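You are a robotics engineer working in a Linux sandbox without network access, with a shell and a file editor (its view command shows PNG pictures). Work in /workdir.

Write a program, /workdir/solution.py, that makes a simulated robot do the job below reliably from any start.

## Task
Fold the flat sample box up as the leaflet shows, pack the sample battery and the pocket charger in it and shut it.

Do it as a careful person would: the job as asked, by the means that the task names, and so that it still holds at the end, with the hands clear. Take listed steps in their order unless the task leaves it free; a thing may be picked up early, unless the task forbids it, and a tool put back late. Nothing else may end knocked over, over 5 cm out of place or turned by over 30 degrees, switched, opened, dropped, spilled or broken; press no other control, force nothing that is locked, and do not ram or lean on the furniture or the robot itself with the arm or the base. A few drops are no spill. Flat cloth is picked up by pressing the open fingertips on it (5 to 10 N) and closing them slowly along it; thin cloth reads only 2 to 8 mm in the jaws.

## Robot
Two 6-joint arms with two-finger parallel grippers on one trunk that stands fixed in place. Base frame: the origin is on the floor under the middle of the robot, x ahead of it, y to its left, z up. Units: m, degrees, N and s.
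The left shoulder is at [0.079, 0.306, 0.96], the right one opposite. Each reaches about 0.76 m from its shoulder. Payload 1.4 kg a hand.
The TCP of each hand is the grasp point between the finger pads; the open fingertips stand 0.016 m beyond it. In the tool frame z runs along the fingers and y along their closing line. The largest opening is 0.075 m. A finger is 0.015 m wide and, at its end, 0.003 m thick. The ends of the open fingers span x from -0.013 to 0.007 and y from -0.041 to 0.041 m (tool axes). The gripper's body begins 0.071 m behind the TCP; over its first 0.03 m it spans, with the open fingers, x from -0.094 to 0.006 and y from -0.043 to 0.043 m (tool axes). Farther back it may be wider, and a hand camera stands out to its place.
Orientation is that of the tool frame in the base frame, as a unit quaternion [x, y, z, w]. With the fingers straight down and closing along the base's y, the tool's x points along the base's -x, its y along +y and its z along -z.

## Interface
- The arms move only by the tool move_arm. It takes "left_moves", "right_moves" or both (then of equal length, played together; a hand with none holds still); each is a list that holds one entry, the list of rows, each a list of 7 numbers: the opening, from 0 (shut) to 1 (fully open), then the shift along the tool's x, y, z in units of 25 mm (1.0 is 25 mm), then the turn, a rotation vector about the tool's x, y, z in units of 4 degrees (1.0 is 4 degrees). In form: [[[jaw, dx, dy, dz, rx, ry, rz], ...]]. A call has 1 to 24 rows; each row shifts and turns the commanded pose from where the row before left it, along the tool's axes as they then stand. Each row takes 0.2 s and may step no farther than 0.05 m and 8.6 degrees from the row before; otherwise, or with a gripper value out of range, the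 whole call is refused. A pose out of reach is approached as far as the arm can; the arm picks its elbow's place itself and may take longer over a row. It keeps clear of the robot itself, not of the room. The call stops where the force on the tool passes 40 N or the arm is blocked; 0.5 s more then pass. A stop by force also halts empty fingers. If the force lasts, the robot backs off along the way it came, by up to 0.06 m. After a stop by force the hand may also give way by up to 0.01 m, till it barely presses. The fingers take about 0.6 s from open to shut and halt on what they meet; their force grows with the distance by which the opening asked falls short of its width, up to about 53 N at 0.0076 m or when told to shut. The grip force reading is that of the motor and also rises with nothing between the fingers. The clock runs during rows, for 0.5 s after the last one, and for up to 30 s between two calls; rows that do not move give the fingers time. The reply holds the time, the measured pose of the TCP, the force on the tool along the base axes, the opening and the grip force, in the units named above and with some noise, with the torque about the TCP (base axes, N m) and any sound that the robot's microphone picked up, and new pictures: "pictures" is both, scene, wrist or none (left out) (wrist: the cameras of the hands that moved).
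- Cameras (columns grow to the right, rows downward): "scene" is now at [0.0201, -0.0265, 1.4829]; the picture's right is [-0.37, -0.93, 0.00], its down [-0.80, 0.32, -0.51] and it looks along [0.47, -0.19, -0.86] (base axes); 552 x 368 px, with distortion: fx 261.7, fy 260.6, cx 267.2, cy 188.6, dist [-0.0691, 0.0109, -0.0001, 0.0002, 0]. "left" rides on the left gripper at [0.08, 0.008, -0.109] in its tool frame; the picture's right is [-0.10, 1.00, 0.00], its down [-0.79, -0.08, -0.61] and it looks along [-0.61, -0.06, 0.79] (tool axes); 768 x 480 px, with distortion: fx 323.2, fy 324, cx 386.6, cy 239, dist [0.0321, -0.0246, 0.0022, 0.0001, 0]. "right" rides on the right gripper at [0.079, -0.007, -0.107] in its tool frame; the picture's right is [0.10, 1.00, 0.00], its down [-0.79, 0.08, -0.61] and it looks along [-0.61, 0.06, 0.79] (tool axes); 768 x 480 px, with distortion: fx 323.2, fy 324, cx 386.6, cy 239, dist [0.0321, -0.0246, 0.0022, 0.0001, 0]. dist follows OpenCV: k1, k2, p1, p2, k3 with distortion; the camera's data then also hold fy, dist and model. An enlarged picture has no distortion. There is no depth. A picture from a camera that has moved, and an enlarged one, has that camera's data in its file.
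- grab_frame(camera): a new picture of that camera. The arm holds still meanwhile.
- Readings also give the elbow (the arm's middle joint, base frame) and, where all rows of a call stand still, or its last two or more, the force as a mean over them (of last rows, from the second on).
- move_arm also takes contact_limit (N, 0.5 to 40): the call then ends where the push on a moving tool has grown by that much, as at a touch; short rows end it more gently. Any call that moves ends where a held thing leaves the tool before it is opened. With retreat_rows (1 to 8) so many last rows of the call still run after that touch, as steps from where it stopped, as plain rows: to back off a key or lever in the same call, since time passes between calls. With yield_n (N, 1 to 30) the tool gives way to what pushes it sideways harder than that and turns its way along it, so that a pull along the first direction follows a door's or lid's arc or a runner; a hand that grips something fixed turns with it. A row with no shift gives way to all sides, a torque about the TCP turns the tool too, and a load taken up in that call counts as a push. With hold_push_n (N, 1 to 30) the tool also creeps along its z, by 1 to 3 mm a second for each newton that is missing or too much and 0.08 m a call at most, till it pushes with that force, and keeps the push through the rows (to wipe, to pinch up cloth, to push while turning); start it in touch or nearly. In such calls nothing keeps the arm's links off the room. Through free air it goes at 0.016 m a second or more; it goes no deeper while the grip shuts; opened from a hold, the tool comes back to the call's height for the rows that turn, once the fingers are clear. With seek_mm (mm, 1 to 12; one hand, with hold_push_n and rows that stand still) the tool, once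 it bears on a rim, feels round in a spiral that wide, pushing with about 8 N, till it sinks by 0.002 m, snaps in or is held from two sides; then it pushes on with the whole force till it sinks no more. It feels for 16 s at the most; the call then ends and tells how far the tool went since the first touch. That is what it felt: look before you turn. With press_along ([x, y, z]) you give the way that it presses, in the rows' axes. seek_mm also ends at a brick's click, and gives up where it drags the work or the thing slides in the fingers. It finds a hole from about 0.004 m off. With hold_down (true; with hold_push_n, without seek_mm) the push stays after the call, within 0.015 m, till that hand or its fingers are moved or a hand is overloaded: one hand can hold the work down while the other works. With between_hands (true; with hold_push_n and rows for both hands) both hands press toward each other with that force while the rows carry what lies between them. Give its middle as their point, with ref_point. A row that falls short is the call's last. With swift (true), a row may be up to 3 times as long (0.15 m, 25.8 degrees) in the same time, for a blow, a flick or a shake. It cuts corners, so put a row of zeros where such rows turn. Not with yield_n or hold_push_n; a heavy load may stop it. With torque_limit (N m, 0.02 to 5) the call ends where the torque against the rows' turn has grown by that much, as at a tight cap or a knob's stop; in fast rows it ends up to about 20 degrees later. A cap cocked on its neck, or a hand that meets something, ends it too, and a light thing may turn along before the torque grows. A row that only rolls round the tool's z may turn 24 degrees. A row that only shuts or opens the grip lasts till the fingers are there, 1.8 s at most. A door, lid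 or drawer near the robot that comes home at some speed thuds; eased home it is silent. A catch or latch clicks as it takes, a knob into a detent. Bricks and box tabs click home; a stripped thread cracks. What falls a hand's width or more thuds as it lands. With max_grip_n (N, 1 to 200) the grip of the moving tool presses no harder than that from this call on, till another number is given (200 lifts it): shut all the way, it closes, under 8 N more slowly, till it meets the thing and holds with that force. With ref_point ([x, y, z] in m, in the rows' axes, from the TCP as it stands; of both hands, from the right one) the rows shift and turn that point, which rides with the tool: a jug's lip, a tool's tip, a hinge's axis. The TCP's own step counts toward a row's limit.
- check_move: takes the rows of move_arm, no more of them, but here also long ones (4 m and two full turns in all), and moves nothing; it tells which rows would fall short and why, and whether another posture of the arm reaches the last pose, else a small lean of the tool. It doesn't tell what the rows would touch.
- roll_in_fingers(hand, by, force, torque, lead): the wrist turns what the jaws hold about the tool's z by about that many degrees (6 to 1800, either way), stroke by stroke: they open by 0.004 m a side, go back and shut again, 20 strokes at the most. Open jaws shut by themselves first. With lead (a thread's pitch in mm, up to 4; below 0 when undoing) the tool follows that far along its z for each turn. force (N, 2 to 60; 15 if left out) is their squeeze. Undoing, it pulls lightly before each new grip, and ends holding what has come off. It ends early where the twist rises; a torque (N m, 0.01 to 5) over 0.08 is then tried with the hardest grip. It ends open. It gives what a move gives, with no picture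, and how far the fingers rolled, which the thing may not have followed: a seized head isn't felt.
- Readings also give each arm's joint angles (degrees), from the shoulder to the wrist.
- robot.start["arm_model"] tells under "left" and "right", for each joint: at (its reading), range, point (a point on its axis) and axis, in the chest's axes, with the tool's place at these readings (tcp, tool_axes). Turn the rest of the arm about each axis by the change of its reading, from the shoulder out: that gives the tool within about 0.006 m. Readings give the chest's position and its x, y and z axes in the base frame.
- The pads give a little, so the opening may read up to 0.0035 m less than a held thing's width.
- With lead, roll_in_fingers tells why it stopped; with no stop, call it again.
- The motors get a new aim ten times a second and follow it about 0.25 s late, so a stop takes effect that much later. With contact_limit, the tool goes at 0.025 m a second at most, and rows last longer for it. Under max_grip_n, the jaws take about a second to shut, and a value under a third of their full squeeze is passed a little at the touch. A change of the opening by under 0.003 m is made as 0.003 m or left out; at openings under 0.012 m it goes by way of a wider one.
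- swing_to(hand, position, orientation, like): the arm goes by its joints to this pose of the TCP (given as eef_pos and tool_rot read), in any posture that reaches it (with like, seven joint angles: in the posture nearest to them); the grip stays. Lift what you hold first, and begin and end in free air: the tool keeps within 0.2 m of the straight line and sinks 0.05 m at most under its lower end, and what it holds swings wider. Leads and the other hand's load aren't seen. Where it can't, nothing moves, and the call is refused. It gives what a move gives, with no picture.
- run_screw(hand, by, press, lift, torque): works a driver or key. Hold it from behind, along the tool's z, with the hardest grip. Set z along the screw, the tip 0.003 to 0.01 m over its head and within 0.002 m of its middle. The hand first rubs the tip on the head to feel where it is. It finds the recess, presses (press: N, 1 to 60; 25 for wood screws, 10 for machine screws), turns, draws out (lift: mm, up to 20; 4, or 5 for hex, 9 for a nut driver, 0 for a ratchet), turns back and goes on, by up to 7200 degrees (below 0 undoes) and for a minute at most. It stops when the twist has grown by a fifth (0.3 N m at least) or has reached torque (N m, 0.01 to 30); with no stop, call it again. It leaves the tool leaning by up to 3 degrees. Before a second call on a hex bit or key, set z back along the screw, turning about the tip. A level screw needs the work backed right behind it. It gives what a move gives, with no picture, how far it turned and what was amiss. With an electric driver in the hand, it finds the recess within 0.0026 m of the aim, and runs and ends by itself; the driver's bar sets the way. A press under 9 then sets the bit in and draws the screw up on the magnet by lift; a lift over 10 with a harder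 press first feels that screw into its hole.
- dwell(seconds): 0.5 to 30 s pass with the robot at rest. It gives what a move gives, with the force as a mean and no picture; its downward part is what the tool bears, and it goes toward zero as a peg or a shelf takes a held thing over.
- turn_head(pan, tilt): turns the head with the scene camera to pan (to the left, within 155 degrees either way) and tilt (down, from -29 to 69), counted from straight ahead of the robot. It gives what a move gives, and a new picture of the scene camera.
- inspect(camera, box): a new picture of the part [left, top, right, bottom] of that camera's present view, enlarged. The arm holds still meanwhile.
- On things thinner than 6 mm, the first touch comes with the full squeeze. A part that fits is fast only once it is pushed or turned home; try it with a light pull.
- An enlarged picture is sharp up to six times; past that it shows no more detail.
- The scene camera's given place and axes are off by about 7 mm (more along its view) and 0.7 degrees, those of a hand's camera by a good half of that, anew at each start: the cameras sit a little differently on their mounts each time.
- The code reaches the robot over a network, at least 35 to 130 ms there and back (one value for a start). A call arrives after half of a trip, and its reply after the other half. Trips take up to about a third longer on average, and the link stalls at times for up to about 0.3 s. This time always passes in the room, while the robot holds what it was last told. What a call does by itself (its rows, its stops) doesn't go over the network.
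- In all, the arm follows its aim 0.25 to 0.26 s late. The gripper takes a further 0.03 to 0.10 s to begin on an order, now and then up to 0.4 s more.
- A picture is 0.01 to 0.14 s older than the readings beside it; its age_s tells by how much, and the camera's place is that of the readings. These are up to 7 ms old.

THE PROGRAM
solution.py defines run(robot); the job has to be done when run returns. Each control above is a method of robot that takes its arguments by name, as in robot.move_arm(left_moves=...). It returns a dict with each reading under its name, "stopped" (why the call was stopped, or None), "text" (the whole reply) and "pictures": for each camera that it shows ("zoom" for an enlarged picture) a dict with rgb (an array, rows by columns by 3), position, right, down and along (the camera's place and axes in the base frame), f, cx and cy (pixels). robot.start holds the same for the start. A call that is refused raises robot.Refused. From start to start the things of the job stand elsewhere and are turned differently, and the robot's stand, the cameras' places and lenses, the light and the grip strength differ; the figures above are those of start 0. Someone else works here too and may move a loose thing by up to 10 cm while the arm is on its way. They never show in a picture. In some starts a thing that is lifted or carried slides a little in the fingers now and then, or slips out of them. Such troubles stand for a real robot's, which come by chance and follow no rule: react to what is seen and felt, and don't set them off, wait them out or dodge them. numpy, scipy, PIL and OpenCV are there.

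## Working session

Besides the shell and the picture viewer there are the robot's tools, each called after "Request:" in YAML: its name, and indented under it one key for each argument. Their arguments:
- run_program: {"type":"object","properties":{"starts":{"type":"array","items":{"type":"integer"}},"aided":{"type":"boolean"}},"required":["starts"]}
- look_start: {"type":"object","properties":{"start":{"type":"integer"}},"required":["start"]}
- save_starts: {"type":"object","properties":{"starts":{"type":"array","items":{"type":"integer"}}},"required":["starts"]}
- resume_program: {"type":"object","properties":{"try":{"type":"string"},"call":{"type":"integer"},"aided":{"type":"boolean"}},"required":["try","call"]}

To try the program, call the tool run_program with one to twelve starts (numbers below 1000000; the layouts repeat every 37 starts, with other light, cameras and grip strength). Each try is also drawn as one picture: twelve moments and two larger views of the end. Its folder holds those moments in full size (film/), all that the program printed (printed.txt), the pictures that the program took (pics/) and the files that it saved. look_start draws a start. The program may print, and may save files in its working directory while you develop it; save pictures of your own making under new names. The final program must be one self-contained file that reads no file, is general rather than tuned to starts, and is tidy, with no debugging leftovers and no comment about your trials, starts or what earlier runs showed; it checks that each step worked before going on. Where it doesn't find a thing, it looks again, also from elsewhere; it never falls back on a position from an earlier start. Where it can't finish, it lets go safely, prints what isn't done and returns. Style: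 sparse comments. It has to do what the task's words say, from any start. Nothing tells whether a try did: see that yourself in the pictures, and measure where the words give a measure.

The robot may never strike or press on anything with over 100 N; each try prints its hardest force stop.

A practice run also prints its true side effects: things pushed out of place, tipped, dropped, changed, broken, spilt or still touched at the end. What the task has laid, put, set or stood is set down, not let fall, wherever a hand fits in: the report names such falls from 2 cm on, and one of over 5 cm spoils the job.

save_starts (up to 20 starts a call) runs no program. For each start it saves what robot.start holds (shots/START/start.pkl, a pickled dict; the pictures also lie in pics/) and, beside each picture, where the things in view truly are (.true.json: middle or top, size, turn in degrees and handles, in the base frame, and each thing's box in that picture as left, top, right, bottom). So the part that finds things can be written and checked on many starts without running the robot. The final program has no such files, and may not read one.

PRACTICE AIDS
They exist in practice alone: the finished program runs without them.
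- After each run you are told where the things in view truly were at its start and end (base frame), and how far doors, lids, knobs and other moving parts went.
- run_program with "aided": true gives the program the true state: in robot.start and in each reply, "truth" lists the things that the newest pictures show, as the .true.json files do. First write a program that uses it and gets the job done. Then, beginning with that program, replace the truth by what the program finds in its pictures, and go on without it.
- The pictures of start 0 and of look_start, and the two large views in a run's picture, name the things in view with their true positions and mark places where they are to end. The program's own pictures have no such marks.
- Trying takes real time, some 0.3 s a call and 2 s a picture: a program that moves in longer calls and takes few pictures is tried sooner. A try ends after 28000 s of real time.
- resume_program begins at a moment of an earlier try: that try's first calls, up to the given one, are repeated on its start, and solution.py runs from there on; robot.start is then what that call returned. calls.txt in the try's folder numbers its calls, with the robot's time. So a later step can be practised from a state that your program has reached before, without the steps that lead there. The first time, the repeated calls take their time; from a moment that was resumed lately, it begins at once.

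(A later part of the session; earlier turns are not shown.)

```bash
cd /workdir && ls src dev runs | head -150 && wc -l src/*.py && grep -n "bend_to" -r src
```

```text
dev:
L.py
S.py
S_old.py
aid.py
an1.py
an10.py
an2.py
an3.py
an4.py
an5.py
an6.py
an7.py
an8.py
an9.py
box.py
cal_fit.pkl
core.py
dry.py
dry2.py
e1.py
e10.py
e11.py
e12.py
e13.py
e14.py
e15.py
e16.py
e17.py
e18.py
e19.py
e2.py
e20.py
e21.py
e3.py
e4.py
e5.py
e6.py
e7.py
e8.py
e9.py
ed.py
geo.py
hook.py
lg
lib0.py
lib1.py
lk.py
meet.pkl
meetF.pkl
meetx.pkl
mock.py
o1.py
o10.py
o11.py
o12.py
o13.py
o14.py
o15.py
o2.py
o3.py
o4.py
o5.py
o6.py
o7.py
o8.py
o9.py
off.py
pc
plan.py
rect.py
rh.py
s1.py
sheet.py
sm
sp.py
sp2.py
sp3.py
sp4.py
src_056
src_059
src_065
src_066
src_068
steps.py
sup.pkl
t1.py
t2.py
t3.py
tl
tr
u1.py
u2.py
u3.py
u4.py
u5.py
u6.py
u7.py
u8.py
u9.py
v1.py
v2.py
v3.py
v4.py
vis0.py
w1.py
w10.py
w11.py
w12.py
w13.py
w14.py
w15.py
w2.py
w3.py
w4.py
w5.py
w6.py
w7.py
w8.py
w9.py
x1.py
y1.py
y2.py
y3.py
y4.py
z1.py
z10.py
z2.py
z3.py
z4.py
z5.py
z6.py
z7.py
z8.py
z9.py

runs:
002_start0
004_start5
005_start5
006_start11
007_start11
008_start11
009_start11
010_start11
011_start11
012_start11
013_start11
014_start11
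015_start17
  259 src/a_arm.py
  215 src/b_rig.py
  176 src/c_box.py
  298 src/d_sight.py
  256 src/e_cell.py
  437 src/f_folds.py
  371 src/g_job.py
 2012 total
src/c_box.py:97:    def bend_to(self, other):
src/d_sight.py:223:                      key=lambda b: self.match(b) - 25 * min(box.bend_to(b), 15))
src/d_sight.py:231:            return self.match(shaped(x)) - 8 * box.bend_to(shaped(x))
```

```bash
cd /workdir && cat src/d_sight.py
```

```text
APEX = vec(0.0059, 0, 0.0144)  # where the fingertips' outline peaks in a hand camera's picture


class Picture:
    def __init__(self, data, arms):
        flip = arms[0].flip
        self.rgb, self.position = data['rgb'], data['position'] * flip
        self.axes = (np.array([data[key] for key in ('right', 'down', 'along')]) * flip).T
        self.f, self.centre = vec(data['f'], data.get('fy', data['f'])), vec(data['cx'], data['cy'])
        self.dist = np.array(data.get('dist', [0] * 5), float)
        self.size = np.array(self.rgb.shape[1::-1])
        self.clear = np.ones(self.rgb.shape[:2], np.uint8)
        for arm in arms:
            self.hide(arm.outline())

    def hide(self, balls):
        for (x, y, z), radius in zip((balls[:, :3] - self.position) @ self.axes, balls[:, 3]):
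            if z > radius + 0.04 and np.hypot(x, y) < 2.5 * z:
                radius = (radius + min(0.016, 0.08 * z)) * np.linalg.norm([x, y, z]) / z ** 2
                centre = self.centre + self.f * vec(x, y) / z
                cv2.circle(self.clear, centre.astype(int).tolist(), int(radius * self.f[0]), 0, -1)

    def moved(self, shift, turn):
        picture = copy.copy(self)
        picture.position, picture.axes = self.position + shift, turn @ self.axes
        return picture

    def project(self, points):
        local = (points - self.position) @ self.axes
        x, y = np.moveaxis(local[..., :2] / np.maximum(local[..., 2:], 1e-3), -1, 0)
        k1, k2, p1, p2, _ = self.dist
        r = np.minimum(x * x + y * y, 3)
        k = 1 + k1 * r + k2 * r * r
        return self.centre + self.f * np.stack([x * k + 2 * p1 * x * y + p2 * (r + 2 * x * x),
                                                y * k + 2 * p2 * x * y + p1 * (r + 2 * y * y)], -1)

    def ray(self, pixel):
        distorted = ((pixel - self.centre) / self.f)[None, None]
        return self.axes @ np.r_[cv2.undistortPoints(distorted, np.eye(3), self.dist)[0, 0], 1]

    def align(self, box, reaches):
        """Moves the camera till the flat blank's outline fits; also gives the fit's information."""
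        rgb = self.rgb.astype(np.float32)
        white = white_of(rgb[::3, ::3].reshape(-1, 3))
        warmth = cv2.GaussianBlur(rgb[..., 0] / white[0] - rgb[..., 2] / white[2], (0, 0), 0.7)
        light = (rgb / white).mean(2)
        rim, outward = box.put('floor', OUTLINE[0] + CARD * Z), OUTLINE[1] @ box.B.T
        picture = self
        for reach in reaches:
            pixels = picture.project(rim)
            inside = ((pixels > 4) & (pixels < self.size - 5)).all(1)
            if inside.sum() < 40:
                return None
            points, normals, pixels = rim[inside], outward[inside], pixels[inside]
            along = picture.project(points + 0.001 * cross(Z, normals)) - pixels
            across = along[:, ::-1] * [1, -1] / np.linalg.norm(along, axis=1)[:, None]
            out = picture.project(points + 0.001 * normals) - pixels
            across *= np.sign((across * out).sum(1))[:, None]
            scan = np.arange(-reach - 2, reach + 2.01, 0.5)
            profile = sample(warmth, pixels[:, None] + across[:, None] * scan[:, None])
            drop, scan = profile[:, :-4] - profile[:, 4:], scan[2:-2]
            peak = np.argmax(drop * (1 - 0.3 * np.abs(scan) / reach), 1).clip(1, len(scan) - 2)
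            a, b, c = (drop[np.arange(len(peak)), peak + k] for k in (-1, 0, 1))
            found = scan[peak] + 0.25 * np.clip((a - c) / np.minimum(a - 2 * b + c, -1e-6), -2, 2)
            good = (b > 0.08) & (sample(light, pixels + across * (found + 7)[:, None]) > 0.45)
            trust = good * np.where(((points - picture.position) * normals).sum(1) < 0, 0.3, 1)
            J = np.stack([((picture.moved(d[:3], expm(d[3:])).project(points) - pixels) * across)
                          .sum(1) / 1e-4 for d in np.eye(6) * 1e-4], 1)
            change, damping = np.zeros(6), np.diag([1, 1, 1, .04, .04, .04]) * (40 * reach) ** 2
            for _ in range(6):
                miss = found - J @ change
                weight = trust / (1 + (4 * miss / reach) ** 2) ** 2
                information = J.T @ (J * weight[:, None])
                change = np.linalg.solve(information + damping, J.T @ (weight * found))
            picture = picture.moved(change[:3], expm(change[3:]))
        fitting = (good & (np.abs(miss) < 1.5)).sum()
        return (picture, information) if fitting > max(60, 0.7 * good.sum()) else None

    def mount_error(self, arm):
        """How far the open fingertips show from where the camera's given place puts them."""
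        light = cv2.GaussianBlur(self.rgb.max(2).astype(np.float32), (0, 0), 0.6)
        span, rays = arm.width + 0.003, []
        for sy in (-1, 1):
            u, v = self.project(arm.p + arm.R @ (APEX + sy * span / 2 * Y)).astype(int)
            window = cv2.resize(light[v - 40:v + 50, u - 40:u + 40], None, fx=4, fy=4,
                                interpolation=cv2.INTER_CUBIC)
            dark, bright = np.percentile(window[-40:], 12), np.percentile(window[:120], 40)
            labels = cv2.connectedComponents(np.uint8(window < (dark + bright) / 2))[1]
            if bright < dark + 40 or not labels[-1].any():
                return None
            y, x = np.nonzero(labels == np.bincount(labels[-1])[1:].argmax() + 1)
            top = y < y.min() + 14
            if y.min() < 10 or not 100 < top.sum() < 450:
                return None
            ray = self.ray((vec(x[top].mean(), y[top].mean()) + 0.5) / 4 + (u - 40.5, v - 40.5))
            rays.append(ray @ arm.R / np.linalg.norm((ray @ arm.R)[::2]))
        apex = np.mean(rays, 0) * span / (rays[1][1] - rays[0][1])
        return (self.position - arm.p) @ arm.R + apex - APEX


def sample(image, pixels):
    return map_coordinates(image, [pixels[..., 1], pixels[..., 0]], order=1, mode='nearest')


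def warmth_of(rgb):
    return (rgb[..., 0] - rgb[..., 2]) / (rgb[..., 0] + rgb[..., 2] + 0.1)


def white_of(colours):
    """The colour of the table or a label: pale, and cooler than the card."""
    pallor = colours.min(1)
    pale = colours[pallor >= 0.6 * np.percentile(pallor, 98)]
    warmth = warmth_of(pale)
    return np.maximum(np.percentile(pale[warmth < np.percentile(warmth, 10) + 0.08], 60, 0), 1)


def disc(radius):
    return cv2.getStructuringElement(cv2.MORPH_ELLIPSE, (2 * int(radius) + 1,) * 2)


def crowding(pixels, tx, ty, length, span=9):
    """How many edges fall together at each point; they have to share its evidence."""
    pairs = cKDTree(pixels).query_pairs(span, output_type='ndarray')
    i, j = np.r_[pairs, pairs[:, ::-1]].T
    dx, dy = (pixels[j] - pixels[i]).T
    along, across = np.abs(dx * tx[i] + dy * ty[i]), dx * ty[i] - dy * tx[i]
    shares = length[j] * (1 - along / span) * np.exp(-(across / 3) ** 2)
    return np.maximum((length + np.bincount(i, shares, len(pixels))) / span, 1)


class TopView:
    """A picture redrawn as it falls on the table, in colours relative to the table's."""

    def __init__(self, picture, low, high, scale):
        self.eye, self.low, self.scale = picture.position, np.array(low), scale
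        x, y = np.meshgrid(*(np.arange(a, b, scale) for a, b in zip(low, high)))
        self.grid = np.dstack([x, y])
        pixels = np.float32(picture.project(np.dstack([x, y, np.full_like(x, TABLE)])))
        rgb = np.float32(cv2.remap(picture.rgb, pixels, None, cv2.INTER_LINEAR))
        self.clear = cv2.remap(picture.clear, pixels, None, cv2.INTER_NEAREST) > 0
        rgb /= white_of(rgb[self.clear]) if self.clear.any() else 1
        self.warmth = warmth_of(rgb)
        self.light, self.blue = rgb.mean(2), self.warmth < -0.13
        self.card = self.evidence(np.clip((self.warmth - 0.115) / 0.05, -1, 1))
        self.card[self.grown(np.uint8(self.blue), 0.003) > 0] = 0
        smooth = cv2.GaussianBlur(np.log(self.light + 0.1), (0, 0), 0.9)
        gx, gy = (cv2.Sobel(smooth, cv2.CV_32F, *d) * self.clear / 8 for d in ((1, 0), (0, 1)))
        self.slopes = [cv2.GaussianBlur(g, (0, 0), 1.2) for g in (gx * gx, gx * gy, gy * gy)]

    def evidence(self, votes):
        return np.float32(np.where(self.clear, votes, 0))

    def grown(self, mask, margin):
        return cv2.dilate(mask, disc(margin / self.scale))

    def pixels(self, points):
        rays = points - self.eye
        reach = (TABLE - self.eye[2]) / np.minimum(rays[:, 2:], -0.01)
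        return (self.eye[:2] + rays[:, :2] * reach - self.low) / self.scale

    def silhouette(self, solids, shape=None, shift=0):
        mask = np.zeros(shape or self.light.shape, np.uint8)
        for solid in solids:
            corners = np.int32((self.pixels(solid) + shift) * 16)
            cv2.fillConvexPoly(mask, cv2.convexHull(corners), 1, shift=4)
        return mask

    def covered(self, things, margin):
        solids = [solid for thing in things for solid in thing.solids()]
        return self.grown(self.silhouette(solids), margin) > 0

    def cover(self, thing, evidence):
        """The area of the thing's outline that looks like it, less what does not, in mm2."""
        mask = self.silhouette(thing.solids())
        return cv2.mean(evidence, mask)[0] * cv2.countNonZero(mask) * (1e3 * self.scale) ** 2

    def agreement(self, thing, evidence):
        """From 1 down: how well the outline is filled, and how free the band round it is."""
        mask = self.silhouette(thing.solids())
        band = self.grown(mask, 0.012) > self.grown(mask, 0.003)
        inside, outside = evidence[mask > 0], evidence[band]
        return min(inside.sum() / (np.abs(inside).sum() + 0.02 * inside.size + 1),
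                   -outside.sum() / (np.abs(outside).sum() + 1) + 0.2)

    def locate(self, thing, evidence, yaws, radius):
        """The thing at its best place in the whole view."""
        half, found = int(radius / self.scale), []
        shift = half - (thing.place[:2] - self.low) / self.scale
        for yaw in yaws:
            turned = thing.moved(vec(*thing.place[:2], yaw))
            mask = self.silhouette(turned.solids(), (2 * half + 1,) * 2, shift)
            kernel = np.float32(2 * mask) - self.grown(mask, 0.016)
            fit = cv2.filter2D(evidence, -1, kernel, borderType=cv2.BORDER_CONSTANT)
            _, score, _, (u, v) = cv2.minMaxLoc(fit)
            found.append((score, *self.grid[v, u], yaw))
        return thing.moved(vec(*max(found)[1:]))

    def settle(self, thing, evidence):
        steps = np.diag([3 * self.scale, 3 * self.scale, 3])
        place = climb(lambda x: self.cover(thing.moved(x), evidence), thing.place, steps)[0]
        return thing.moved(place)

    def match(self, box):
        points, steps = box.visible_edges(self.eye)
        pixels = self.pixels(points)
        along = self.pixels(points + steps) - pixels
        length = np.linalg.norm(along, axis=1) + 1e-6
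        (tx, ty), (xx, xy, yy) = along.T / length, (sample(g, pixels) for g in self.slopes)
        energy = np.maximum(ty * ty * xx - 2 * tx * ty * xy + tx * tx * yy, 0)
        weight = length * (xx + yy > 0) / crowding(pixels, tx, ty, length)
        edges = (energy / (energy + 0.02 ** 2) - 0.35) @ weight * 1e3 * self.scale
        sunk = max(0, TABLE - points[:, 2].min())
        return self.cover(box, self.card) + 5 * edges - 2e5 * sunk

    def fit(self, box, loose, groups=()):
        """Refines the place and the loose creases, after trying all angles for each group."""
        for group in groups:
            scan = np.arange(0, 110, (4, 10, 15)[len(group) - 1])
            tried = [box.bent(group, *a) for a in itertools.product(scan, repeat=len(group))]
            tried = sorted(tried, key=lambda b: -self.cover(b, self.card))[:60]
            tried = sorted(tried, key=lambda b: -self.match(b))[:2 * len(group) - 1] + [box]
            box = max((self.refine(b, group, 2) for b in tried),
                      key=lambda b: self.match(b) - 25 * min(box.bend_to(b), 15))
        return self.refine(box, sorted(loose), 4)

    def refine(self, box, names, rounds):
        def shaped(x):
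            return box.moved(x[:3]).bent(names, *x[3:])

        def score(x):
            return self.match(shaped(x)) - 8 * box.bend_to(shaped(x))

        start = np.r_[box.place, [box[name] for name in names]]
        steps = list(np.diag([0.003, 0.003, 1.5] + [6] * len(names)))
        steps += [steps[3 + k] - steps[3 + names.index(PANELS[name].parent)]
                  for k, name in enumerate(names)
                  if PANELS[name].parent in names and name in FRONT + BACK]
        return shaped(climb(score, start, np.array(steps), rounds)[0])

    def casing(self, item):
        dark = (self.light < 0.5) & (self.warmth < 0.15) & ~self.blue
        return (self.blue if item.blue else dark) & self.clear

    def enclosed(self, casing):
        """A casing's colour, filled in with the label that it surrounds."""
        mask = np.uint8(casing)
        for contour in cv2.findContours(mask, cv2.RETR_LIST, cv2.CHAIN_APPROX_SIMPLE)[0]:
            hull = cv2.convexHull(contour)
            if cv2.contourArea(hull) * self.scale ** 2 < 0.008:
                cv2.fillConvexPoly(mask, hull, 1)
        return mask & (self.warmth < 0.15)

    def looks_like(self, item, box):
        """Evidence for the item; none against it in deep shade or behind the box's walls."""
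        casing = self.casing(item)
        if not item.blue:
            casing &= self.grown(self.enclosed(self.blue), 0.003) == 0
        unknown = self.silhouette(box.solids(WALLS)) | (self.light < 0.3)
        return self.evidence(np.where(self.enclosed(casing), 1, unknown - 1.0))

    def shows(self, item, evidence):
        outline = self.silhouette(item.solids()) > 0
        share = self.casing(item)[outline].sum() / ((evidence[outline] != 0).sum() + 1)
        seen = (evidence[outline] > 0).sum() * self.scale ** 2 / (item.size[0] * item.size[1])
        return self.agreement(item, evidence) > 0.6 and 0.15 < share < 0.8 and seen > 0.4


class Table:
    """The table's front edge, its free spots, and the leaflet as a wall of points."""

    def __init__(self, view, things):
        taken = view.covered(things, 0.02)
        self.edge = self.front_edge(view, view.clear & ~taken)
        x, y = view.grid[..., 0], view.grid[..., 1]
        printed = (view.slopes[0] + view.slopes[2] > 0.03 ** 2) & view.clear & ~taken
        printed = np.uint8(printed & (x > self.edge + 0.1) & (np.abs(y) < 0.42))
        for operation in (cv2.MORPH_CLOSE, cv2.MORPH_OPEN):
            printed = cv2.morphologyEx(printed, operation, disc(0.012 / view.scale))
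        rows = np.flatnonzero(printed.any(1))[::4]
        feet = view.grid[rows, printed[rows].argmax(1)]
        self.wall = np.array([(x + 0.45 * up, y, TABLE + up, 0.01) for x, y in feet if x < 0.8
                              for up in np.arange(0, 0.28, 0.025)] + [(1, 0, TABLE, 0)])
        bare = (view.light > 0.7) & (np.abs(view.warmth) < 0.07) & view.clear & (printed == 0)
        depth = cv2.distanceTransform(np.uint8((bare | taken) & (x > self.edge)), cv2.DIST_L2, 5)
        self.spots = view.grid[::3, ::3][depth[::3, ::3] * view.scale > 0.055]

    @staticmethod
    def front_edge(view, free):
        """The x of the farthest line across the view at which the light drops toward the robot."""
        light = np.where(free, np.log(view.light + 0.1), np.nan)
        drop = np.roll(light, -2, 1) - np.roll(light, 2, 1)
        xs = np.arange(0.17, 0.42, 0.002)
        x, slope, y = np.meshgrid(xs, np.linspace(-0.04, 0.04, 9), np.arange(-0.4, 0.4, 0.01),
                                  indexing='ij')
        drops = sample(drop, (np.stack([x + slope * y, y], -1) - view.low) / view.scale)
        score = (np.nansum(drops.clip(-0.1, 0.4), 2) / (np.isfinite(drops).sum(2) + 2)).max(1)
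        last = xs[score >= min(0.13, score.max())][-1]
        return xs[np.argmax(score * (xs > last - 0.02) * (xs <= last))]
```

```bash
cd /workdir && cat src/a_arm.py src/b_rig.py
```

```text
"""Fold the flat sample box, pack the battery and the charger in it, and shut it."""
import collections
import contextlib
import copy
import functools
import itertools

import cv2
import numpy as np
from scipy.ndimage import map_coordinates
from scipy.spatial import cKDTree
from scipy.spatial.transform import Rotation

X, Y, Z = np.eye(3)
ZERO = np.zeros(3)
TABLE = 0.74
HANDS = ('left', 'right')
OPENING = 0.075
PINCH = 0.005  # the share of it that holds card firmly
TIP = 0.016 * Z
BENT = 0.55  # radians; with a straighter elbow the arm does not come to rest
GENTLY = {'step': 0.012, 'turn': 5}
STIFFNESS = np.array([80, 80, 80, 10, 10, 10.0])


def vec(*values):
    return np.array(values, float)


def unit(v):
    return np.asarray(v, float) / np.linalg.norm(v)


def cross(a, b):
    return np.stack([a[..., 1] * b[..., 2] - a[..., 2] * b[..., 1],
                     a[..., 2] * b[..., 0] - a[..., 0] * b[..., 2],
                     a[..., 0] * b[..., 1] - a[..., 1] * b[..., 0]], -1)


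def expm(v):
    return cv2.Rodrigues(np.asarray(v, float))[0]


def logm(R):
    return Rotation.from_matrix(R).as_rotvec()


def rot(axis, degrees):
    return expm(axis * np.radians(degrees))


def sincos(degrees):
    return np.sin(np.radians(degrees)), np.cos(np.radians(degrees))


def wrap(degrees, period=360):
    return (degrees + period / 2) % period - period / 2


def tool(azimuth, tilt=0, roll=0):
    """Fingers down, the hand's camera looking toward azimuth, fingers tilted that way."""
    return rot(Z, azimuth) @ rot(Y, -tilt) @ np.diag([-1.0, 1, -1]) @ rot(Z, roll)


def tool_axes(x, z):
    return np.c_[x, cross(z, x), z]


def climb(score, x, steps, rounds=4):
    """Pattern search for the highest score, with steps that halve from round to round."""
    best = score(x)
    for size in 0.5 ** np.arange(rounds):
        better = True
        while better:
            better = False
            for step in np.vstack([steps, -steps]) * size:
                while (value := score(x + step)) > best:
                    x, best, better = x + step, value, True
    return x, best


class Hitch(Exception):
    """A step cannot go on as planned."""


class Pose:
    """A place for the fingertips (or the point `at` beside them), and the force they exert."""

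    def __init__(self, point, R, jaw=None, force=ZERO, at=ZERO):
        self.tip, self.R, self.jaw, self.force, self.at = point - R @ at, R, jaw, force, at

    def but(self, shift=ZERO, jaw=None, force=ZERO):
        jaw = self.jaw if jaw is None else jaw
        return Pose(self.tip + self.R @ self.at + shift, self.R, jaw, force, self.at)


# The hand and forearm as balls (x, y, z, radius in mm), each set in its own link's frame.
FINGER = np.array([[0, 1, -5, 4], [-5, 3, -15, 6], [2, 4, -28, 5], [-20, 4, -28, 6], [0, 8, -50, 8],
                   [-20, 8, -50, 9], [-40, 8, -52, 7], [-3, 13, -75, 11], [-30, 13, -75, 13],
                   [-57, 13, -75, 13], [-84, 13, -78, 10]]) / 1e3
GUARD = np.array([[-9, 22, -6, 4], [-61, 8, -30, 3]]) / 1e3
PALM = np.array([[x, 23, z, 18] for x in (-74, -44, -14) for z in (-107, -135)]
                + [[-96, 24, -77, 5], [-7, 40, -93, 5], [-75, 48, -93, 4], [-45, 4, -169, 29],
                   [-92, 11, -128, 4], [-26, 18, -147, 10], [30, 0, -140, 9], [50, 8, -135, 8],
                   [88, 3, -137, 19]]) / 1e3
WRIST = np.array([[4, 30, 12, 30], [14, 41, -13, 16], [1, 11, -3, 29], [-13, 38, -12, 20]]) / 1e3
LINK = np.array([[-17, -3, 2, 49], [-80, 12, -78, 20], [-66, -6, -62, 39], [-11, 15, -9, 35],
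                 [19, 0, 6, 47], [-74, 0, -39, 33]]) / 1e3
FOREARM = np.array([[-47, 0, 21, 39], [-104, 0, 25, 38], [-150, 0, 23, 42],
                    [-196, 0, 21, 55]]) / 1e3
UPPER_ARM = np.array([[0, 0, z, r] for z, r in ((110, 34), (145, 36), (180, 44), (220, 60),
                                                (264, 75))]) / 1e3
LOAD = np.array([[x, y, -4, 9] for x in (-35, 0, 35) for y in (-17, 17)]) / 1e3
SOLID = slice(0, -2 * len(GUARD))


def gap(a, b):
    squares = (a[:, None, :3] ** 2).sum(2) + (b[:, :3] ** 2).sum(1) - 2 * a[:, :3] @ b[:, :3].T
    return (np.sqrt(np.maximum(squares, 0)) - a[:, 3:] - b[:, 3]).min()


def trunk_gap(balls):
    dx, dz = balls[:, 0] - 0.166, balls[:, 2] - 0.868
    outside = np.hypot(np.maximum(dx, 0), np.maximum(dz, 0))
    return (outside + np.minimum(np.maximum(dx, dz), 0) - balls[:, 3]).min()


class Arm:
    """Kinematics of one arm, with the learnt difference between its readings and the truth."""
    JOINTS = [0, 1, 3, 4, 5, 6]

    def __init__(self, start, name):
        model, chest = start['arm_model'][name], np.array(start['chest position'])
        at, axis, point, limits = (np.array(model[k])[self.JOINTS]
                                   for k in ('at', 'axis', 'point', 'range'))
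        self.name, self.side, self.flip = name, 1 if name == 'left' else -1, np.ones(3)
        self.at, self.limits = np.radians(at), np.radians(limits + [0.7, -0.7]).T
        self.axis, self.point = np.array([unit(a) for a in axis]), point + chest
        self.tcp = model['tcp'] + chest
        self.R0 = Rotation.from_matrix(np.array(model['tool_axes']).T).as_matrix()
        self.error = np.zeros(9)  # six joint offsets and a shift of the whole arm
        self.doubt = np.diag([.015, .012, .012, .04, .04, .03, .013, .013, .006]) ** 2
        self.mounts, self.sightings = [], 0
        self.read(start)
        self.command, self.aim, self.jaw = (self.p, self.R), self.q, min(1, self.width / OPENING)

    def mirror(self):
        m = self.flip = vec(1, -1, 1)
        self.side, self.axis, self.point = -self.side, -self.axis * m, self.point * m
        (self.tcp, self.R0), (self.p, self.R), self.command = (
            (p * m, R * np.outer(m, m))
            for p, R in ((self.tcp, self.R0), (self.p, self.R), self.command))

    def read(self, reply):
        m = self.flip
        self.p = reply[self.name + '_eef_pos'] * m
        self.R = Rotation.from_quat(reply[self.name + '_tool_rot']).as_matrix() * np.outer(m, m)
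        self.width = reply[self.name + '_grip_width']
        self.joints = np.array(reply[self.name + '_joint angles'])
        self.q = self.ik(self.p, self.R, np.radians(self.joints[self.JOINTS]))[0]

    def fk(self, q):
        R, t, points, axes = np.eye(3), ZERO, np.empty((6, 3)), np.empty((6, 3))
        for k in range(6):
            points[k], axes[k] = R @ self.point[k] + t, R @ self.axis[k]
            R = R @ expm(self.axis[k] * (q[k] - self.at[k]))
            t = points[k] - R @ self.point[k]
        return R @ self.tcp + t, R @ self.R0, points, axes

    def ik(self, p, R, q, offsets=0):
        for _ in range(40):
            tcp, S, points, axes = self.fk(q + offsets)
            miss = np.concatenate([p - tcp, 0.2 * logm(R @ S.T)])
            J = np.vstack([cross(axes, tcp - points).T, 0.2 * axes.T])
            J = J * (np.clip(q + J.T @ miss, *self.limits) != q)
            damping = 1e-5 + 0.1 * np.linalg.norm(miss)
            step = np.linalg.solve(J.T @ J + damping * np.eye(6), J.T @ miss)
            q = np.clip(q + step, *self.limits)
            if step @ step < 1e-7:
                break
        return q, np.linalg.norm(miss)

    def real(self, q=None):
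        p, R = self.fk((self.q if q is None else q) + self.error[:6])[:2]
        return p + R @ TIP + self.error[6:], R

    def lag(self, pose):
        tip, R = self.real()
        return pose.tip - tip + (pose.R - R) @ pose.at

    def solve(self, tip, R, seed=None):
        """The joint readings at which the fingertips truly lie at this pose, and the miss."""
        if seed is None:
            heading = np.arctan2(0.3 - tip[1] * self.side, tip[0] - 0.06)
            seed = np.r_[heading, np.radians([35, 90, 35, 90, 0])]
            roll = logm(self.fk(seed)[1].T @ R)[2] * (self.axis[5] @ self.R0[:, 2])
            seed[5] = np.clip(roll, -1.9, 1.9)
        return self.ik(tip - R @ TIP - self.error[6:], R, seed, self.error[:6])

    def jacobian(self, q, at=ZERO):
        tcp, R, points, axes = self.fk(q + self.error[:6])
        return np.vstack([cross(axes, tcp + R @ (TIP + at) - points).T, axes.T])

    def loaded(self, q, pose):
        """The command under which the soft joints rest at q and exert the pose's force."""
        return np.clip(q + self.jacobian(q, pose.at)[:3].T @ pose.force / STIFFNESS, *self.limits)

    def slack(self, q, command):
        """Roughly how far the hand is from a joint's end or from a straight elbow."""
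        stretch = 0.07 * (min(q[2], command[2]) - BENT)
        return min(0.15 * np.abs(command - self.limits).min(), stretch)

    def felt(self, at=ZERO):
        torque = STIFFNESS * (self.ik(*self.command, self.q)[0] - self.q)
        weight = 1 / vec(1, 1, 1, .12, .12, .12)
        J = self.jacobian(self.q, at)[:3].T
        return np.linalg.lstsq(J * weight[:, None], torque * weight, rcond=None)[0]

    def learn(self, tip, R, noise):
        p, S = self.real()
        H = np.c_[self.jacobian(self.q), np.eye(6)[:, :3]]
        miss = np.r_[tip - p, logm(R @ S.T)]
        spread = H @ self.doubt @ H.T + noise + np.diag([.001] * 3 + [.007] * 3) ** 2
        if miss @ np.linalg.solve(spread, miss) < 60:
            gain = self.doubt @ H.T @ np.linalg.inv(spread)
            self.error, self.doubt = self.error + gain @ miss, self.doubt - gain @ H @ self.doubt
            self.sightings += 1

    def balls(self, q, jaw, true=True):
        """The arm's body, where it truly is or where the robot believes it to be."""
        p, R, points, axes = self.fk(q + self.error[:6] * true)
        width, load = (self.width, LOAD) if self.laden() else (jaw * OPENING, LOAD[:0])
        tip, half, M = p + R @ TIP, R[:, 1] * width / 2, R * [1, -1, 1]
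        forearm = cross(unit(points[3] - points[2]), axes[3])
        wrist, link, fore, upper = (np.c_[cross(y, z), y, z] for y, z in (
            (axes[4], axes[5]), (axes[3], axes[4]), (axes[3], forearm),
            (axes[1], unit(points[2] - points[1]))))
        parts = ((FINGER, tip + half, R), (FINGER, tip - half, M), (PALM, tip, R), (PALM, tip, M),
                 (WRIST, points[4], wrist), (LINK, points[3], link), (FOREARM, points[3], fore),
                 (UPPER_ARM, points[1], upper), (load, tip, R),
                 (GUARD, tip + half, R), (GUARD, tip - half, M))
        centres = np.concatenate([origin + b[:, :3] @ S.T for b, origin, S in parts])
        return np.c_[centres + self.error[6:] * true, np.concatenate([b[:, 3] for b, *_ in parts])]

    def gripping(self):
        return self.jaw <= PINCH and self.width > 0.001

    def laden(self):
        return self.jaw == 0 and self.width > 0.03

    def body(self, q, jaw, command=None):
        return self.balls(q, jaw), self.balls(q if command is None else command, jaw, False)

    def outline(self):
        """The whole arm as balls, for leaving it out of a picture."""
        joints = self.fk(self.q)[2]
        return np.r_[self.balls(self.q, self.width / OPENING, False)[SOLID],
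                     np.c_[np.linspace(joints[1], joints[2], 8), [0.05] * 8],
                     np.c_[np.linspace(joints[2], joints[3], 8), [0.045] * 8]]
def arms_gap(body, other):
    return min(gap(body[0], other[0]) - 0.004, gap(body[1], other[1]) - 0.01)


def room(body, other, obstacles):
    """How far an arm is from the other arm, the trunk and the obstacles."""
    return min(arms_gap(body, other), trunk_gap(body[1]) - 0.01,
               gap(body[0][SOLID], obstacles) + 0.005)


class Rig:
    """Moves the arms through true poses. Left and right swap when the world is mirrored."""

    def __init__(self, robot):
        self.robot, self.clicks = robot, 0
        self.left, self.right = self.arms = [Arm(robot.start, name) for name in HANDS]

    def obstacles(self):
        return np.zeros((1, 4))

    def other(self, arm):
        return self.right if arm is self.left else self.left

    def call(self, control, **arguments):
        try:
            reply = getattr(self.robot, control)(**arguments)
        except self.robot.Refused as refusal:
            raise Hitch(str(refusal))
        if 'left_eef_pos' in reply:
            for arm in self.arms:
                arm.read(reply)
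        self.clicks += str(reply.get('heard')).count('click')
        return reply

    def wait(self, seconds):
        self.call('dwell', seconds=seconds)

    def legs(self, arm, way, q=None):
        jaw = arm.jaw
        for pose in way:
            q, miss = arm.solve(pose.tip, pose.R, q)
            if miss > 0.02:
                raise Hitch('a pose is out of reach')
            jaw = jaw if pose.jaw is None else pose.jaw
            yield q, arm.loaded(q, pose), jaw

    def rows(self, ways, step, turn):
        """The rows of each arm, each with the aim and command that it leaves behind."""
        length = max(map(len, ways.values()))
        legs = [self.legs(arm, way + way[-1:] * (length - len(way)), arm.aim)
                for arm, way in ways.items()]
        rows, now = {arm: [] for arm in ways}, {arm: arm.command for arm in ways}
        for leg in zip(*legs):
            moves = {}
            for arm, (q, command, jaw) in zip(ways, leg):
                (p, R), (goal, S) = now[arm], arm.fk(command)[:2]
                moves[arm] = q, jaw, goal - p, logm(R.T @ S)
            count = 1 + int(max(max(np.linalg.norm(shift) / step,
                                    np.degrees(np.linalg.norm(spin)) / turn)
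                                for _, _, shift, spin in moves.values()))
            for arm, (q, jaw, shift, spin) in moves.items():
                for _ in range(count):
                    p, R = now[arm]
                    row = np.r_[jaw, R.T @ shift * arm.flip / 0.025 / count,
                                np.degrees(spin) * arm.flip * arm.flip[1] / 4 / count]
                    now[arm] = p + shift / count, R @ expm(spin / count)
                    rows[arm].append((row.tolist(), q, now[arm]))
        return rows

    def go(self, ways, step=0.02, turn=8, **options):
        """Plays a list of poses for each arm in ways, pose by pose together."""
        rows = self.rows(ways, step, turn)
        for first in range(0, max(map(len, rows.values())), 24):
            played = {arm: rows[arm][first:first + 24] for arm in rows}
            moves = {arm.name + '_moves': [[row for row, *_ in played[arm]]] for arm in rows}
            reply = self.call('move_arm', **moves, **options)
            trouble = None
            for arm in rows:
                row, arm.aim, arm.command = played[arm][-1]
                arm.jaw = row[0]
                short = [reply[key] for key in reply if key.startswith(arm.name + ' hand')]
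                if short or reply['stopped']:
                    arm.aim, arm.command = arm.q, (arm.p, arm.R)
                    trouble = reply['stopped'] or short[0]
            if trouble:
                raise Hitch(trouble)

    def arrive(self, goals):
        """Leads the commands on till the fingertips have been drawn level with their goals."""
        leads = dict.fromkeys(goals, ZERO)
        for _ in range(4):
            lags = {arm: arm.lag(pose) * [1, 1, 0] for arm, pose in goals.items()}
            if max(map(np.linalg.norm, lags.values())) < 0.002:
                break
            leads = {arm: leads[arm] + lags[arm].clip(-0.012, 0.012) for arm in goals}
            self.go({arm: [pose.but(leads[arm], force=pose.force)] * 2
                     for arm, pose in goals.items()})

    def track(self, ways, patience=1, ignored=ZERO):
        """Plays the poses one by one, with extra force where the fingers lag; gives that force."""
        extra = dict.fromkeys(ways, ZERO)
        for poses in zip(*ways.values()):
            goals = dict(zip(ways, poses))
            for _ in range(patience):
                self.go({arm: [pose.but(force=pose.force + extra[arm])]
                         for arm, pose in goals.items()}, **GENTLY)
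                lags = [lag - (lag @ ignored) * ignored for lag in map(Arm.lag, ways, poses)]
                for arm, lag in zip(ways, lags):
                    extra[arm] = np.clip(extra[arm] + 200 * lag, -5, 5)
                if np.abs(lags).max() < 0.005:
                    break
        return extra

    def expect(self, arm, pose):
        if np.linalg.norm(arm.lag(pose)) > 0.016:
            raise Hitch('the fingers are off their mark')

    def route(self, arm, goal, jaw):
        """A path of the joints to goal, with detours where the direct one is tight."""
        other, obstacles, random = self.other(arm), self.obstacles(), np.random.default_rng(0)
        other = other.body(other.aim, other.jaw)

        def space(q):
            body = arm.body(q, jaw)
            lowest = (body[0][SOLID, 2] - body[0][SOLID, 3]).min()
            return min(room(body, other, obstacles), lowest - TABLE + 0.005, 0.1 * (q[2] - BENT))

        def shifted(q, shift):
            tip, R = arm.real(q)
            return arm.solve(tip + shift, R, q)[0]

        def astray(q):
            return shifted(q, random.normal(vec(0, 0.04 * arm.side, 0.06), 0.04))

        def detours():
            yield []
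            for up in np.outer((0.04, 0.08, 0.12, 0.16), Z):
                for shares in ((0.5,), (0.3, 0.85), (0.15, 0.7), (0, 1)):
                    yield [shifted(arm.aim + u * (goal - arm.aim), up) for u in shares]
            for _ in range(60):
                a, b = astray(arm.aim), astray(goal)
                yield [a, b]
                yield [a, np.clip(random.normal(astray((a + b) / 2), 0.15), *arm.limits), b]

        def points(via, step):
            path = [arm.aim, *via, goal]
            return [a + (b - a) * u for a, b in zip(path, path[1:]) for u in
                    np.linspace(0, 1, int(np.abs(b - a) @ [5, 5, 4, 2.5, 2, 1] / step) + 2)[1:]]

        ends = [(arm.real(q)[0], space(q)) for q in (arm.aim, goal)]
        best, best_slack = [], -1
        for via in detours():
            slack = 1
            for q in points(via, 0.25)[:-1]:
                tip = arm.real(q)[0]
                wanted = min(there + 0.15 * np.linalg.norm(tip - end) for end, there in ends)
                slack = min(slack, space(q) - min(0.025, wanted - 0.002))
                if slack < best_slack:
                    break
            if slack > best_slack:
                best, best_slack = via, slack
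            if slack >= 0:
                break
        return points(best, 0.8)

    def travel(self, goals):
        """Takes one arm after the other through free air to its goal."""
        for arm, pose in goals.items():
            q, miss = arm.solve(pose.tip, pose.R)
            if miss > 0.02:
                raise Hitch('a pose is out of reach')
            jaw = arm.jaw if pose.jaw is None else pose.jaw
            path = self.route(arm, q, max(jaw, arm.jaw))
            self.go({arm: [Pose(*arm.real(q), jaw) for q in path]}, step=0.048, turn=8.5)

    def park(self):
        if any(arm.gripping() for arm in self.arms):
            raise Hitch('something is caught between the fingers')
        for arm in sorted(self.arms, key=lambda arm: -arm.p[2]):
            rest = vec(0.27, 0.5 * arm.side, 0.96)
            if np.linalg.norm(arm.real()[0] - rest) > 0.05:
                self.travel({arm: Pose(rest, tool(0))})

    def reset_commands(self):
        """Makes the robot's commanded poses the ones that are kept here."""
        for arm in self.arms:
            arm.aim, arm.command = arm.q, arm.fk(arm.q)[:2]
            p, R = arm.command
            orientation = Rotation.from_matrix(R * np.outer(arm.flip, arm.flip)).as_quat()
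            self.call('swing_to', hand=arm.name, position=(p * arm.flip).tolist(),
                      orientation=orientation.tolist(), like=arm.joints.tolist())

    def set_down(self, arm):
        tip, R = arm.real()
        for z in np.arange(tip[2], TABLE - 0.015, -0.01):
            self.go({arm: [Pose(vec(*tip[:2], z), R)]})
            if arm.felt()[2] < -5:
                break

    def let_go(self):
        """Sets down and opens what is gripped, and backs low hands off along their fingers."""
        for arm in sorted(self.arms, key=lambda arm: -arm.p[2]):
            if arm.laden():
                with contextlib.suppress(Hitch):
                    self.set_down(arm)
            tip, R = arm.real()
            if tip[2] < TABLE + 0.2 or arm.gripping():
                jaw = min(1, arm.width / OPENING + 0.25) if arm.width > 0.001 else 0
                here, back = Pose(tip, R, jaw), -0.04 * R[:, 2]
                ways = [[here.but(shift)] for shift in (back, back + 0.03 * Z)
                        if arm.solve(tip + shift, R, arm.q)[0][2] > BENT]
                arm.aim = arm.q
                for way in [[Pose(tip, R), here, here, here]] + ways:
                    with contextlib.suppress(Hitch):
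                        self.go({arm: way}, max_grip_n=200)
```

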